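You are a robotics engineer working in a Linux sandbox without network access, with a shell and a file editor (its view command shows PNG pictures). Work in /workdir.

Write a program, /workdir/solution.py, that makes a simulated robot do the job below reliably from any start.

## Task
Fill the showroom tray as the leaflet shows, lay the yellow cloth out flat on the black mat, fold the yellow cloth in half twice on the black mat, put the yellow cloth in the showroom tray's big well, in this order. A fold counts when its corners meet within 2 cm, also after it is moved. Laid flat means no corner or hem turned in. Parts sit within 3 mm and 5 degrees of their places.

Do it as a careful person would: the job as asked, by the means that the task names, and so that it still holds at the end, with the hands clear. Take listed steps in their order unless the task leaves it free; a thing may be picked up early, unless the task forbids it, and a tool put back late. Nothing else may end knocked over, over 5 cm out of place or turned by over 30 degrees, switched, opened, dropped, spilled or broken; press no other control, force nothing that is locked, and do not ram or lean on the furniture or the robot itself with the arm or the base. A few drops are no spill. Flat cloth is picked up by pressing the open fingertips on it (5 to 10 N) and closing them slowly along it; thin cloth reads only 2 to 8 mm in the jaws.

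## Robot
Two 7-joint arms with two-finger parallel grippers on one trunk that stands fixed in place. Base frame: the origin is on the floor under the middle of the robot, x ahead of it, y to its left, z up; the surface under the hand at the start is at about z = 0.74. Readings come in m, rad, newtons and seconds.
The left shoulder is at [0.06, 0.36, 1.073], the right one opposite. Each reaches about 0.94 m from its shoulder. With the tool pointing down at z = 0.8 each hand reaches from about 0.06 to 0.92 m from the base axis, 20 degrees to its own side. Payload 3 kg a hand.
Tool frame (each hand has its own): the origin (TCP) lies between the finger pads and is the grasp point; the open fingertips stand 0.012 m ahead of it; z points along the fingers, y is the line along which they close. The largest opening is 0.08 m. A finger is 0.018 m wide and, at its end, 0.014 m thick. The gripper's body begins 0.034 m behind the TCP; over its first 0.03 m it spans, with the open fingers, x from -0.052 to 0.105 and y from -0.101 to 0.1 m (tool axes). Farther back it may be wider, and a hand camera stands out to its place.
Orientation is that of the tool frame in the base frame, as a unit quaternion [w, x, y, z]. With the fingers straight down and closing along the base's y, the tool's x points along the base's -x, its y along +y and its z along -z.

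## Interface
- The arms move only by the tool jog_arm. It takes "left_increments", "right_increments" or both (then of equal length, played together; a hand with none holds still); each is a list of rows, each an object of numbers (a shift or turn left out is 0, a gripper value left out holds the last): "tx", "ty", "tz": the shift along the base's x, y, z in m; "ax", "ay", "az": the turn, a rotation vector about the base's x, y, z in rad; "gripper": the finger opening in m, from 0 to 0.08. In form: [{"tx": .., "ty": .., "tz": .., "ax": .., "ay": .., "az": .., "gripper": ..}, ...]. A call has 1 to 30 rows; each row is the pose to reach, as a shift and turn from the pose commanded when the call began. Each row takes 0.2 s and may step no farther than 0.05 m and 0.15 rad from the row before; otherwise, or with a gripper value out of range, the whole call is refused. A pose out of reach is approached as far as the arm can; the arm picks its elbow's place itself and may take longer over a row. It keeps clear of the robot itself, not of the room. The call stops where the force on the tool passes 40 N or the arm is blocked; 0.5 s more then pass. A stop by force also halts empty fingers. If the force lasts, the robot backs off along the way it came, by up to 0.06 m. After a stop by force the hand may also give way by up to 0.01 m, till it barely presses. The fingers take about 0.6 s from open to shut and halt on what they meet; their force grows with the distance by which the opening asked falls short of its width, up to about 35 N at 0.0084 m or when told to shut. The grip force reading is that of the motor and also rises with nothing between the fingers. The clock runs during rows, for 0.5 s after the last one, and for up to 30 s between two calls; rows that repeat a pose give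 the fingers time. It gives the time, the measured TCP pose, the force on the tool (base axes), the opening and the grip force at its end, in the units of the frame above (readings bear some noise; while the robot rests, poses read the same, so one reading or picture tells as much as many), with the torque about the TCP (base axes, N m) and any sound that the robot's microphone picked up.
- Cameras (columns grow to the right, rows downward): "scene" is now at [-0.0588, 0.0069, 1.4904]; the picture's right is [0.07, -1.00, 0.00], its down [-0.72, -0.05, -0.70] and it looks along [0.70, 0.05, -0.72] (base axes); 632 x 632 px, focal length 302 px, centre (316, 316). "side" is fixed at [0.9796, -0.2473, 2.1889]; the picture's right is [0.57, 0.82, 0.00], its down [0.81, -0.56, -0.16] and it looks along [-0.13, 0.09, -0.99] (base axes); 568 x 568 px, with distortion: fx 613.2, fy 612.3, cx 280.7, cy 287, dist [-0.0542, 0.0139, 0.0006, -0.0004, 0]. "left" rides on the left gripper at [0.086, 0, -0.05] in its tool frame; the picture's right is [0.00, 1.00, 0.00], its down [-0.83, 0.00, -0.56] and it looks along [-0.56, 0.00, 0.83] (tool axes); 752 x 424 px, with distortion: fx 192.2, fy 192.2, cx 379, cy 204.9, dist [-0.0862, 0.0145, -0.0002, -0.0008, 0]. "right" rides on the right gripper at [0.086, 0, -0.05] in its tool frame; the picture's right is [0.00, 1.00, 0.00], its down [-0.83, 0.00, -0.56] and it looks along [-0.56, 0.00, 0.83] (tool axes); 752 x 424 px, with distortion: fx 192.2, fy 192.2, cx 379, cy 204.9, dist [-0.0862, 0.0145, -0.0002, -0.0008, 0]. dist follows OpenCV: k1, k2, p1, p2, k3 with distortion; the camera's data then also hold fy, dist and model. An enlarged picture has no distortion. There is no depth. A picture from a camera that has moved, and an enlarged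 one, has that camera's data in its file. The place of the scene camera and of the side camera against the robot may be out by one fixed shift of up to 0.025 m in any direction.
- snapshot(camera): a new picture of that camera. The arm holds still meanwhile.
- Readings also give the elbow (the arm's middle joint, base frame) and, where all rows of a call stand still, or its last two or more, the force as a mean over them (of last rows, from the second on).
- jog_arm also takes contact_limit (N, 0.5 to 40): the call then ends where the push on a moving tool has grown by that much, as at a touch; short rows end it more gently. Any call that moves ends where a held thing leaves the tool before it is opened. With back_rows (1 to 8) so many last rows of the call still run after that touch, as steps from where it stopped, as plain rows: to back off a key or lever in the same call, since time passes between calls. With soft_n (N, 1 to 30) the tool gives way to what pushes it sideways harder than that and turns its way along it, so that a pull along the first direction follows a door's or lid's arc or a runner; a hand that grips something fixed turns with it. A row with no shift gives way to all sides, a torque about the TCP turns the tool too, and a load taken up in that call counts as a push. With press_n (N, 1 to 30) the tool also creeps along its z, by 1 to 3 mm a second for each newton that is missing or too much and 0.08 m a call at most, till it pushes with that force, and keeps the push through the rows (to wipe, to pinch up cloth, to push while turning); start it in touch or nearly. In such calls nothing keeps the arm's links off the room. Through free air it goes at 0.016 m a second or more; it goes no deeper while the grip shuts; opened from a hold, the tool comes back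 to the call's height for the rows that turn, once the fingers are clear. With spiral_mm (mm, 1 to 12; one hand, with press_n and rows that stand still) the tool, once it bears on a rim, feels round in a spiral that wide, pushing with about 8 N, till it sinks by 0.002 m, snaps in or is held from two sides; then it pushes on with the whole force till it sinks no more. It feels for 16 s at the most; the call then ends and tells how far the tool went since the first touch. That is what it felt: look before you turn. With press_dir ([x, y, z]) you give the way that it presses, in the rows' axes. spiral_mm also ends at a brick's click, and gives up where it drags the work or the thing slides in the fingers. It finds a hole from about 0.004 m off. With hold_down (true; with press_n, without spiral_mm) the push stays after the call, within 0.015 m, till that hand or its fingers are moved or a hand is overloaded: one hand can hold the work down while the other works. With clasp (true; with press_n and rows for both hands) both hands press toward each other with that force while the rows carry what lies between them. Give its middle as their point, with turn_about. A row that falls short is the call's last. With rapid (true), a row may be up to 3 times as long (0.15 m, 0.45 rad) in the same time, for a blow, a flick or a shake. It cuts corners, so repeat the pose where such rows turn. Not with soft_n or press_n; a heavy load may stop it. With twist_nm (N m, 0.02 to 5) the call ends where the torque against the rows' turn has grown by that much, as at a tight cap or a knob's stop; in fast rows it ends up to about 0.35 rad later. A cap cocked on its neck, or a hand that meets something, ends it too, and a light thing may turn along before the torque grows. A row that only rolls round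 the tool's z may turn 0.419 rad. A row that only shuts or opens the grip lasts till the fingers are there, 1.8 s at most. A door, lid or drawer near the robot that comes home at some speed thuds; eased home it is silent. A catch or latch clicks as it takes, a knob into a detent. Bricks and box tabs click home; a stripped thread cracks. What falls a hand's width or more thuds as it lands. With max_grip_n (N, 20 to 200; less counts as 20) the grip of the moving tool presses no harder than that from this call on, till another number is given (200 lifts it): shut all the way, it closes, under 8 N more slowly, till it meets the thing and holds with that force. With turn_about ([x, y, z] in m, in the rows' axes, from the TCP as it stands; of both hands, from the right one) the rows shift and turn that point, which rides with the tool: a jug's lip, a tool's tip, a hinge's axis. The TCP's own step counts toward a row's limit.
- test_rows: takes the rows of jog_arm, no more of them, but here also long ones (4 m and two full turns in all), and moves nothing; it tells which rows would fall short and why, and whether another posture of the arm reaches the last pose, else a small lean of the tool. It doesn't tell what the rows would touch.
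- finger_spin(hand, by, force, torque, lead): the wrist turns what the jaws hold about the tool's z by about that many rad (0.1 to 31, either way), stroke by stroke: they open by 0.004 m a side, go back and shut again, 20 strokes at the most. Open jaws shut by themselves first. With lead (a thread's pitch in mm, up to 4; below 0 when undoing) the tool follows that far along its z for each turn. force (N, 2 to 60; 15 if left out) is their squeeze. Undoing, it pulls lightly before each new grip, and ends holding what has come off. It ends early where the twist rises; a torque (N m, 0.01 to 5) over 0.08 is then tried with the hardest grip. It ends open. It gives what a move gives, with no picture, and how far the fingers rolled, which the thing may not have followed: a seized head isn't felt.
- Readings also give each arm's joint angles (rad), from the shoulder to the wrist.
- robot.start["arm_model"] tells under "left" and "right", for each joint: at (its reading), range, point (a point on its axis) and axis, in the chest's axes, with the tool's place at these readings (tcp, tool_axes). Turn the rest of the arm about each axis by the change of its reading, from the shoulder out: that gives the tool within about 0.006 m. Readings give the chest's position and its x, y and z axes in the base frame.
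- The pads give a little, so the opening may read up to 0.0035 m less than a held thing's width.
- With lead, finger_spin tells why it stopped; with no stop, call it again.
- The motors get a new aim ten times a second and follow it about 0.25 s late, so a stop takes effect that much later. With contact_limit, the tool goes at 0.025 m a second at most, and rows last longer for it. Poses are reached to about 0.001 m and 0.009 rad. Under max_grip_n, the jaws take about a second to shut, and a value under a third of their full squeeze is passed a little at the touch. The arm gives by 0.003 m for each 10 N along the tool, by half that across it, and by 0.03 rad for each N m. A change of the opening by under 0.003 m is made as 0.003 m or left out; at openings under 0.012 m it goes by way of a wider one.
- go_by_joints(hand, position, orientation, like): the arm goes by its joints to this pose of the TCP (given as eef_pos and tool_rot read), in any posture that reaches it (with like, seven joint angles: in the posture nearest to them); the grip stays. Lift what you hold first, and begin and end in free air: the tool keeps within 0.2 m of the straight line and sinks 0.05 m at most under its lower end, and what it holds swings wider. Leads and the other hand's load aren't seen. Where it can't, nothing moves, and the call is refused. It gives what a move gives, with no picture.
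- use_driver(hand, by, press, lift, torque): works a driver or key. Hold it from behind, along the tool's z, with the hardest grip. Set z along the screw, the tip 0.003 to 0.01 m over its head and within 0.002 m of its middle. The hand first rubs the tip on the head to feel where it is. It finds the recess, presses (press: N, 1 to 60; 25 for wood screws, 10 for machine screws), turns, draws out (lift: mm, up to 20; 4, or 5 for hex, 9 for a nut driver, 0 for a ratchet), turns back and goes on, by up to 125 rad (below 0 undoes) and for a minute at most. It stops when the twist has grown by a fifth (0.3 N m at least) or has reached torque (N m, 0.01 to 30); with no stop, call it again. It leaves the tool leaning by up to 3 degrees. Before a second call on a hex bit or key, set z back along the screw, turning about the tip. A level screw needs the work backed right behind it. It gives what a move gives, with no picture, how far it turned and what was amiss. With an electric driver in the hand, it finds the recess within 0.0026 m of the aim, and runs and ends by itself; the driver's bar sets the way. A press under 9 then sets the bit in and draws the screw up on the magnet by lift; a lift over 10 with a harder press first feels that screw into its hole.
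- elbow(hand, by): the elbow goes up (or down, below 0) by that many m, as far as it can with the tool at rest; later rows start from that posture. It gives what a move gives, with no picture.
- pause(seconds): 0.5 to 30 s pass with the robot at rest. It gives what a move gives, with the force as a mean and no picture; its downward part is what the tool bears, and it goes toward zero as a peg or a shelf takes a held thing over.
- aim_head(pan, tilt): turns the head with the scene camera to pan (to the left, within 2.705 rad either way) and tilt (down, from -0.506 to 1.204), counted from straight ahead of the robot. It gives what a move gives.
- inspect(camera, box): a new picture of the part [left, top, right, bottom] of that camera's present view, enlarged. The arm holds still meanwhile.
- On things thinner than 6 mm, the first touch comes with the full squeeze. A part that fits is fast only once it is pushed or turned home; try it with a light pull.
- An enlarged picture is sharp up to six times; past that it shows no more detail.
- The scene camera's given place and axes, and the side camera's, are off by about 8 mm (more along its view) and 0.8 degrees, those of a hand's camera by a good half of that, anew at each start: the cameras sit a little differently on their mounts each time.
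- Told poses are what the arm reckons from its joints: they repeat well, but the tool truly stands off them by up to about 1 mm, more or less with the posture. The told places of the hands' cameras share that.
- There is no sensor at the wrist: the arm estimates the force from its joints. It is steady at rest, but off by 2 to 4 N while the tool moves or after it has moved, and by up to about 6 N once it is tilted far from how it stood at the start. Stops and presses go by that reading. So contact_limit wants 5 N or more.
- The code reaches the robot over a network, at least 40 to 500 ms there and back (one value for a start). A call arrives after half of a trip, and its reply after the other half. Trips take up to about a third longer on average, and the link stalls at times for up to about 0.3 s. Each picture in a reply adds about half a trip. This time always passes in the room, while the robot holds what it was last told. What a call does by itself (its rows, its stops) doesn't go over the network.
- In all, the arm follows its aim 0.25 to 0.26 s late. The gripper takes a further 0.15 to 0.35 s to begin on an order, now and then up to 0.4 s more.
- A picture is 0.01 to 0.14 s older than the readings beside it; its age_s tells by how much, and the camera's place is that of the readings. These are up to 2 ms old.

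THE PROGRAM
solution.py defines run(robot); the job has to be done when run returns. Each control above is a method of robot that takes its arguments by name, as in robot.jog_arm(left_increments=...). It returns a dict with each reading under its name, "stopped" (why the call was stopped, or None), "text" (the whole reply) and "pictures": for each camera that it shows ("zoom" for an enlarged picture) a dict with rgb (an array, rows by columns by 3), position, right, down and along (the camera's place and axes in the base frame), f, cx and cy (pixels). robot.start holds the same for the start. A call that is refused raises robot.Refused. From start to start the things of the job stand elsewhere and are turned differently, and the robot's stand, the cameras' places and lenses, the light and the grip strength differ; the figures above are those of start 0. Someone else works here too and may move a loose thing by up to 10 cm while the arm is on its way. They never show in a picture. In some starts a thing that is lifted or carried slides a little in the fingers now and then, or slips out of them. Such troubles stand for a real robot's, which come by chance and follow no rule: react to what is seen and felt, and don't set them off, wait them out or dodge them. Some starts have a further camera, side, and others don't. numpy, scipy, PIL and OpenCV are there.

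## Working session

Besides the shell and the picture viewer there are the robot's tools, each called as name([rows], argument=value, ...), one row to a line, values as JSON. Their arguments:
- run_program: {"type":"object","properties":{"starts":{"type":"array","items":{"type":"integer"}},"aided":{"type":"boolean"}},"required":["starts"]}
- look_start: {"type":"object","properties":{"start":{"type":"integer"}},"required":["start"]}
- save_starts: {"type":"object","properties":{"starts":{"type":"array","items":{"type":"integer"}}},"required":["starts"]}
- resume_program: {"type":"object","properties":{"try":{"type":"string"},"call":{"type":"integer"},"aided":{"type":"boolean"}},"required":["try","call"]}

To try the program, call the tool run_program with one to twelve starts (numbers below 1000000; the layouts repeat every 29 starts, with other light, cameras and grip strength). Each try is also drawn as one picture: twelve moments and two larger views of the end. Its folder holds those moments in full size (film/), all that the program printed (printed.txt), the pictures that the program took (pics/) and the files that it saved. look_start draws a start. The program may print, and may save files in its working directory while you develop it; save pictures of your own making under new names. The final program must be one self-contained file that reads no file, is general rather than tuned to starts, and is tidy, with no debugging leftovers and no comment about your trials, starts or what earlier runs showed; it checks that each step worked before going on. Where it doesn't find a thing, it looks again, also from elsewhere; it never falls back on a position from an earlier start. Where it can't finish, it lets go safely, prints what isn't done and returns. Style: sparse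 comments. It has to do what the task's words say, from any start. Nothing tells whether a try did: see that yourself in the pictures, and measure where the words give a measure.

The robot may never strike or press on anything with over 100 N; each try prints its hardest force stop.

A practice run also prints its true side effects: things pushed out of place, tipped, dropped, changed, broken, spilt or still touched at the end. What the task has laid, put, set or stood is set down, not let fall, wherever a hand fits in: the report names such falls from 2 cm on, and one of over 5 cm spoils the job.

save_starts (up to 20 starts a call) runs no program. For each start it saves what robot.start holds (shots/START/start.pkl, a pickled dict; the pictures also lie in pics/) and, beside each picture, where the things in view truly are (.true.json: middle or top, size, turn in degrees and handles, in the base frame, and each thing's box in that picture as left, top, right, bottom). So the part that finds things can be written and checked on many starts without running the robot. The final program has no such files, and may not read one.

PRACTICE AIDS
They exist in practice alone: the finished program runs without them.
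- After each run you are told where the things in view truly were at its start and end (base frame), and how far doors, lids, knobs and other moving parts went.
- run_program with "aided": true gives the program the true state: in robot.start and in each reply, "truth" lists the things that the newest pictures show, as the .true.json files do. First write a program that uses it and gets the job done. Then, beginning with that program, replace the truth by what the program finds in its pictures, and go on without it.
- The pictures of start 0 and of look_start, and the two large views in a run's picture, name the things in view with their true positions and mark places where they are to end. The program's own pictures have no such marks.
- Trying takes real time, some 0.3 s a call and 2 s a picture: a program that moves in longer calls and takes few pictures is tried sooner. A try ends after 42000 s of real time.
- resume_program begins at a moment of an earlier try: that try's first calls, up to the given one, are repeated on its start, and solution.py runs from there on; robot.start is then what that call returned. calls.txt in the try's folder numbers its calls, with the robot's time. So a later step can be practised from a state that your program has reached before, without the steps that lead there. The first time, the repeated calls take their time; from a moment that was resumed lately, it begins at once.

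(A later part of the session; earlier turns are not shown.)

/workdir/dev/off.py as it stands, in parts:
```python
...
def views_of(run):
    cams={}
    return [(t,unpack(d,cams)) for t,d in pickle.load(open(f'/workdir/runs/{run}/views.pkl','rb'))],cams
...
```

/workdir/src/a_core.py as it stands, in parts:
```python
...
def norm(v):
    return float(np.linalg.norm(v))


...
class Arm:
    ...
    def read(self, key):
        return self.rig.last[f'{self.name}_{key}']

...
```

View /workdir/tmp/m2.png

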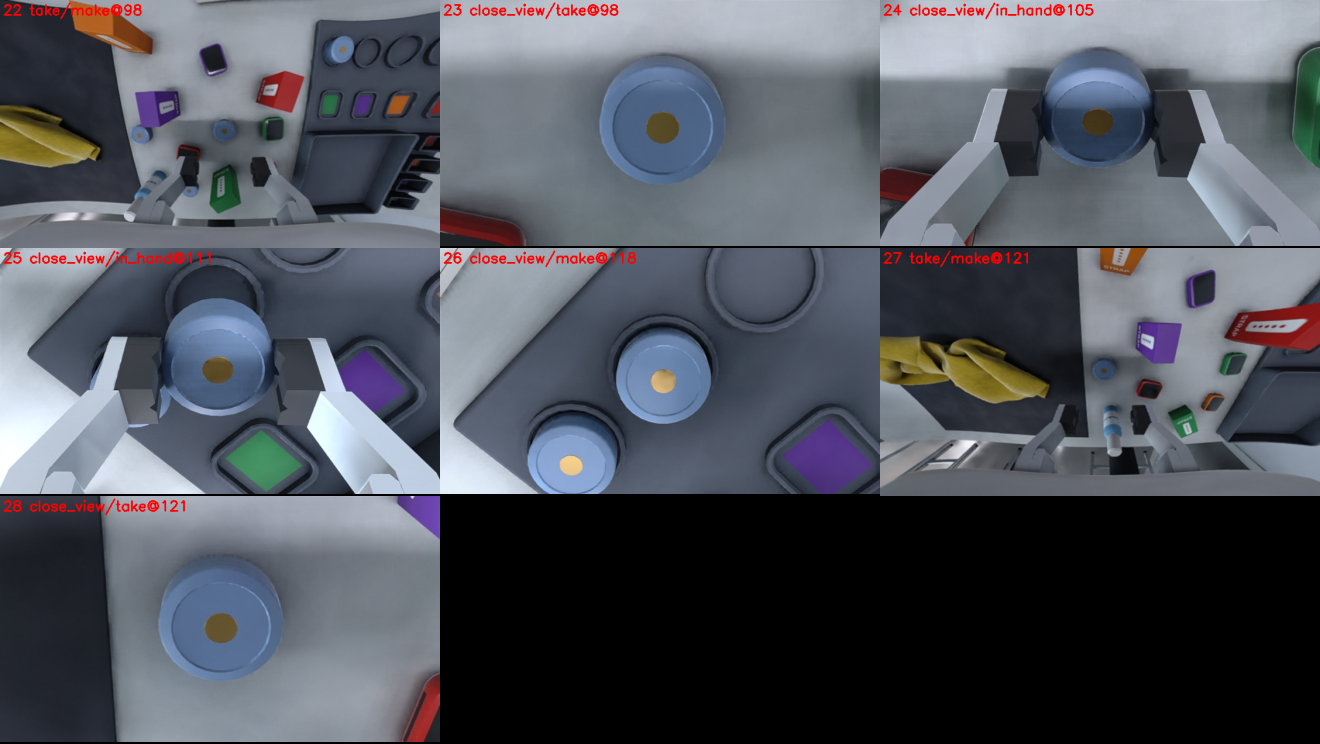

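View /workdir/tmp/m1.png

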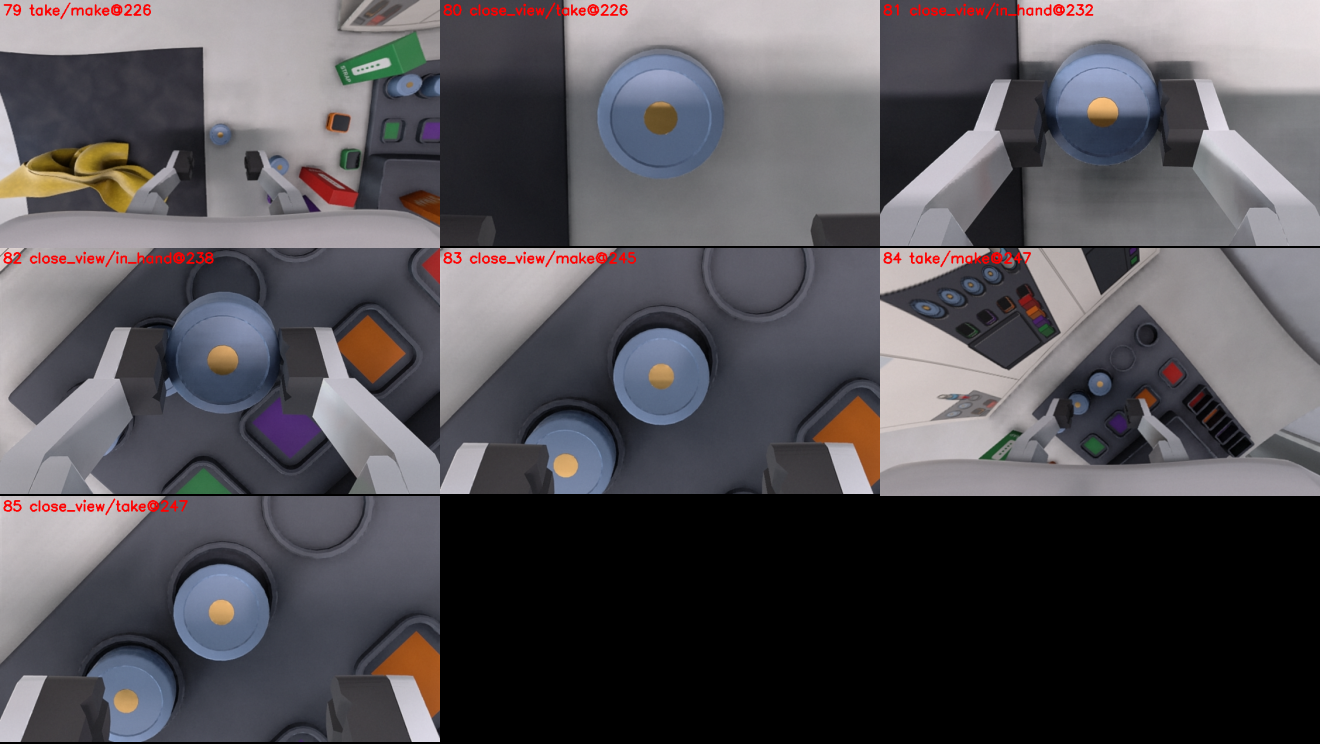

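```bash
cd /workdir && cat > dev/t14.py <<'E'
# true offsets in the tool frame at in-hand pictures
exec(open('/workdir/dev/off.py').read())
for run in sys.argv[1:]:
    V,cams=views_of(run.split('/')[-1]); out=[]
    for k,(t,v) in enumerate(V):
        if 'in_hand' in t:
            pos,rot,w=v.hands[v.camera.name]
            c=min((x for x in v.things if 'centre' in x),key=lambda x:norm(np.array(x['centre'])-pos))
            out.append('%s %s %s t%s'%(t.split('@')[1],c['name'].split()[-1][:3],np.round((c['centre']-pos)@rot*1000).astype(int),c.get('tilt')))
    print(run); print(' | '.join(out[:26]))
E
python3 dev/t14.py runs/017_*; grep -A4 "watch head \[" runs/017_start49/printed.txt | cut -c1-150 | head -24; tail -4 runs/017_start60/calls.txt | cut -c1-300
```

```text
runs/017_start36
73 cha [-4  0 11] t0 | 79 cha [-3  0 12] t0 | 94 cha [ 0  0 11] t9 | 96 cha [ 0 -1 10] t9 | 184 cha [-2  0 11] t0 | 188 cha [-3  0 11] t0 | 207 pac [ 0  1 19] t0 | 212 pac [ 0  0 20] t0 | 232 cha [-3 -1 10] t0 | 238 cha [-3 -1 11] t0
runs/017_start39
99 cha [-4  0 11] t0 | 102 cha [-4  0 11] t0 | 126 cha [ 0  0 11] t1 | 135 cha [-1  1 11] t1 | 154 pac [ 1  1 20] t1 | 158 pac [ 0  0 20] t1 | 174 cha [-2 -1 12] t0 | 182 cha [-3  0 11] t0 | 208 cha [-3 -1 11] t0
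runs/017_start44
82 cha [-3  0 11] t0 | 88 cha [-2  0 12] t1 | 105 cha [-2  0 11] t0 | 111 cha [-3  0 12] t0
runs/017_start46
80 cha [-3  0 12] t0 | 86 cha [-4  1 12] t0 | 104 cha [-4  0 11] t0 | 110 cha [-4  0 12] t0 | 127 cha [-1  0  9] t0 | 133 cha [-1  0  9] t0
runs/017_start49
83 cha [-1 -2 10] t0 | 88 cha [-1 -1 11] t0 | 110 cha [ 0  1 10] t0 | 118 cha [-2 -2  9] t0 | 160 cha [-2 -1  9] t1 | 164 cha [-2  0 10] t1 | 183 cha [-1 -1 12] t0 | 190 cha [-3 -1 12] t1 | 220 hea [-1  1 10] t0 | 225 hea [-1  1 12] t0 | 241 hea [-2  0 11] t0 | 244 hea [-2  1 11] t1 | 264 hea [ 1  0 10] t0 | 270 hea [-1  0 10] t1 | 289 hea [-2 -1 12] t0 | 297 hea [-3  1 12] t0 | 313 pac [-1  1 21] t0 | 318 pac [-1  0 21] t1 | 332 pac [ 0  0 20] t0 | 335 pac [ 0  0 20] t0 | 348 pac [ 1 -1 21] t1 | 351 pac [ 0  0 21] t1 | 364 pac [ 0 -1 20] t0 | 367 pac [ 1 -1 20] t0 | 382 pac [ 0 -1 20] t0 | 384 pac [-1 -1 20] t0
runs/017_start60
86 cha [-3  0 12] t0 | 92 cha [-3  0 13] t0 | 110 cha [-3  0 12] t0 | 115 cha [-5  0 13] t0 | 140 cha [-2  0 11] t0 | 152 cha [-3  1 12] t0 | 169 cha [-3  1 11] t10 | 172 cha [-3  1 10] t11 | 193 pac [-1 -1 21] t0
211 MOVE right red watch head [ 0.6353 -0.1574] yaw -1.6 pitch 0.0 -> [ 0.7697 -0.4193  0.7637 -1.5736]
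220   hand: shift [-0.8 -0.2  0.9] err [ 0.7 -0.8 -1.2] yaw -0 tilt 0/0 s0.64 w 0.0381
225   hand: shift [-0.9  0.3  1.9] err [ 0.8 -0.5  0. ] yaw 0 tilt 1/0 s0.46 w 0.0381
228   lowered red watch head [-0.0002 -0.0003  0.0002] [0.3, 1.3, 1.4]
231   down: [0.4 0.  0.2 0.2] err [-0.1 -1.7  0.7] yaw -0 tilt 0/0 s0.79 true-goal [ 0.3  1.3 -0.7] -90.0
231 MOVE right green watch head [ 0.7032 -0.1433] yaw -1.4 pitch 0.0 -> [ 0.7702 -0.2333  0.7637 -1.5736]
241   hand: shift [-2.9 -0.4  1.8] err [-0.3  1.5 -2.1] yaw 0 tilt 1/0 s0.38 w 0.0381
244   hand: shift [-1.2 -0.3  1.1] err [ 0.4  0.4 -1.3] yaw 0 tilt 2/1 s0.55 w 0.0381
248   lowered green watch head [ 0.0005 -0.0009  0.002 ] [-0.6, -1.7, 4.7]
252   down: [0.6 0.  0.6 0.3] err [ 0.4 -1.8  0.7] yaw 0 tilt 1/0 s0.85 true-goal [-0.2  2.3 -0.7] -90.0
252 MOVE right orange watch head [ 0.5446 -0.1417] yaw -4.1 pitch 0.0 -> [ 0.7699 -0.3573  0.7637 -1.5736]
264   hand: shift [-2.1 -0.2  1.5] err [ 1.7 -2.8 -1.8] yaw -0 tilt 1/0 s0.77 w 0.0381
270   hand: shift [-1.1 -0.1  1.1] err [ 0.  -0.  -0.8] yaw -0 tilt 1/1 s0.55 w 0.0381
274   lowered orange watch head [-0.0001  0.      0.0006] [0.4, 0.3, 2.3]
277   down: [0.7 0.  0.3 0.5] err [ 0.1 -1.7  0.7] yaw 0 tilt 0/0 s0.75 true-goal [ 0.1  2.3 -0.7] -90.0
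277 MOVE right purple watch head [ 0.8343 -0.0335] yaw 0.0 pitch 0.35 -> [ 0.7722 -0.2953  0.7661 -3.1444]
289   hand: shift [-0.8 -0.3  1.5] err [ 0.3 -1.2 -2. ] yaw -0 tilt 6/0 s0.79 w 0.0319
297   hand: shift [ 0.7 -0.3 -1. ] err [-1.  -1.3  0.5] yaw -0 tilt 1/0 s0.68 w 0.0319
   [300.8] stopped in row 3 (right hand): the force on the tool changed by as much as was asked; the commanded pose now lies on the row's line, as far
301   lowered purple watch head [0.0006 0.0009 0.004 ] [-0.1, 0.3, 3.3]
304   down: [0.9 0.  0.3 0.2] err [ 0.6 -1.6  0.7] yaw 0 tilt 0/0 s0.68 true-goal [-0.1  2.3 -0.7] -90.0
304 MOVE right red strap pack [ 0.5514 -0.067 ] yaw -2.2 pitch 0.0 -> [ 0.7057 -0.4216  0.8002 -1.5736]
313   hand: shift [-2.1 -0.3  2. ] err [ 1.9 -0.2 -1.8] yaw -1 tilt 1/0 s0.77 w 0.0214
318   hand: shift [-0.8 -0.2  2.1] err [ 0.2 -0.4 -1.8] yaw 0 tilt 0/1 s0.71 w 0.0214
106 192.7 s jog_arm
107 193.0 s inspect
108 194.7 s jog_arm
109 197.0 s jog_arm
```

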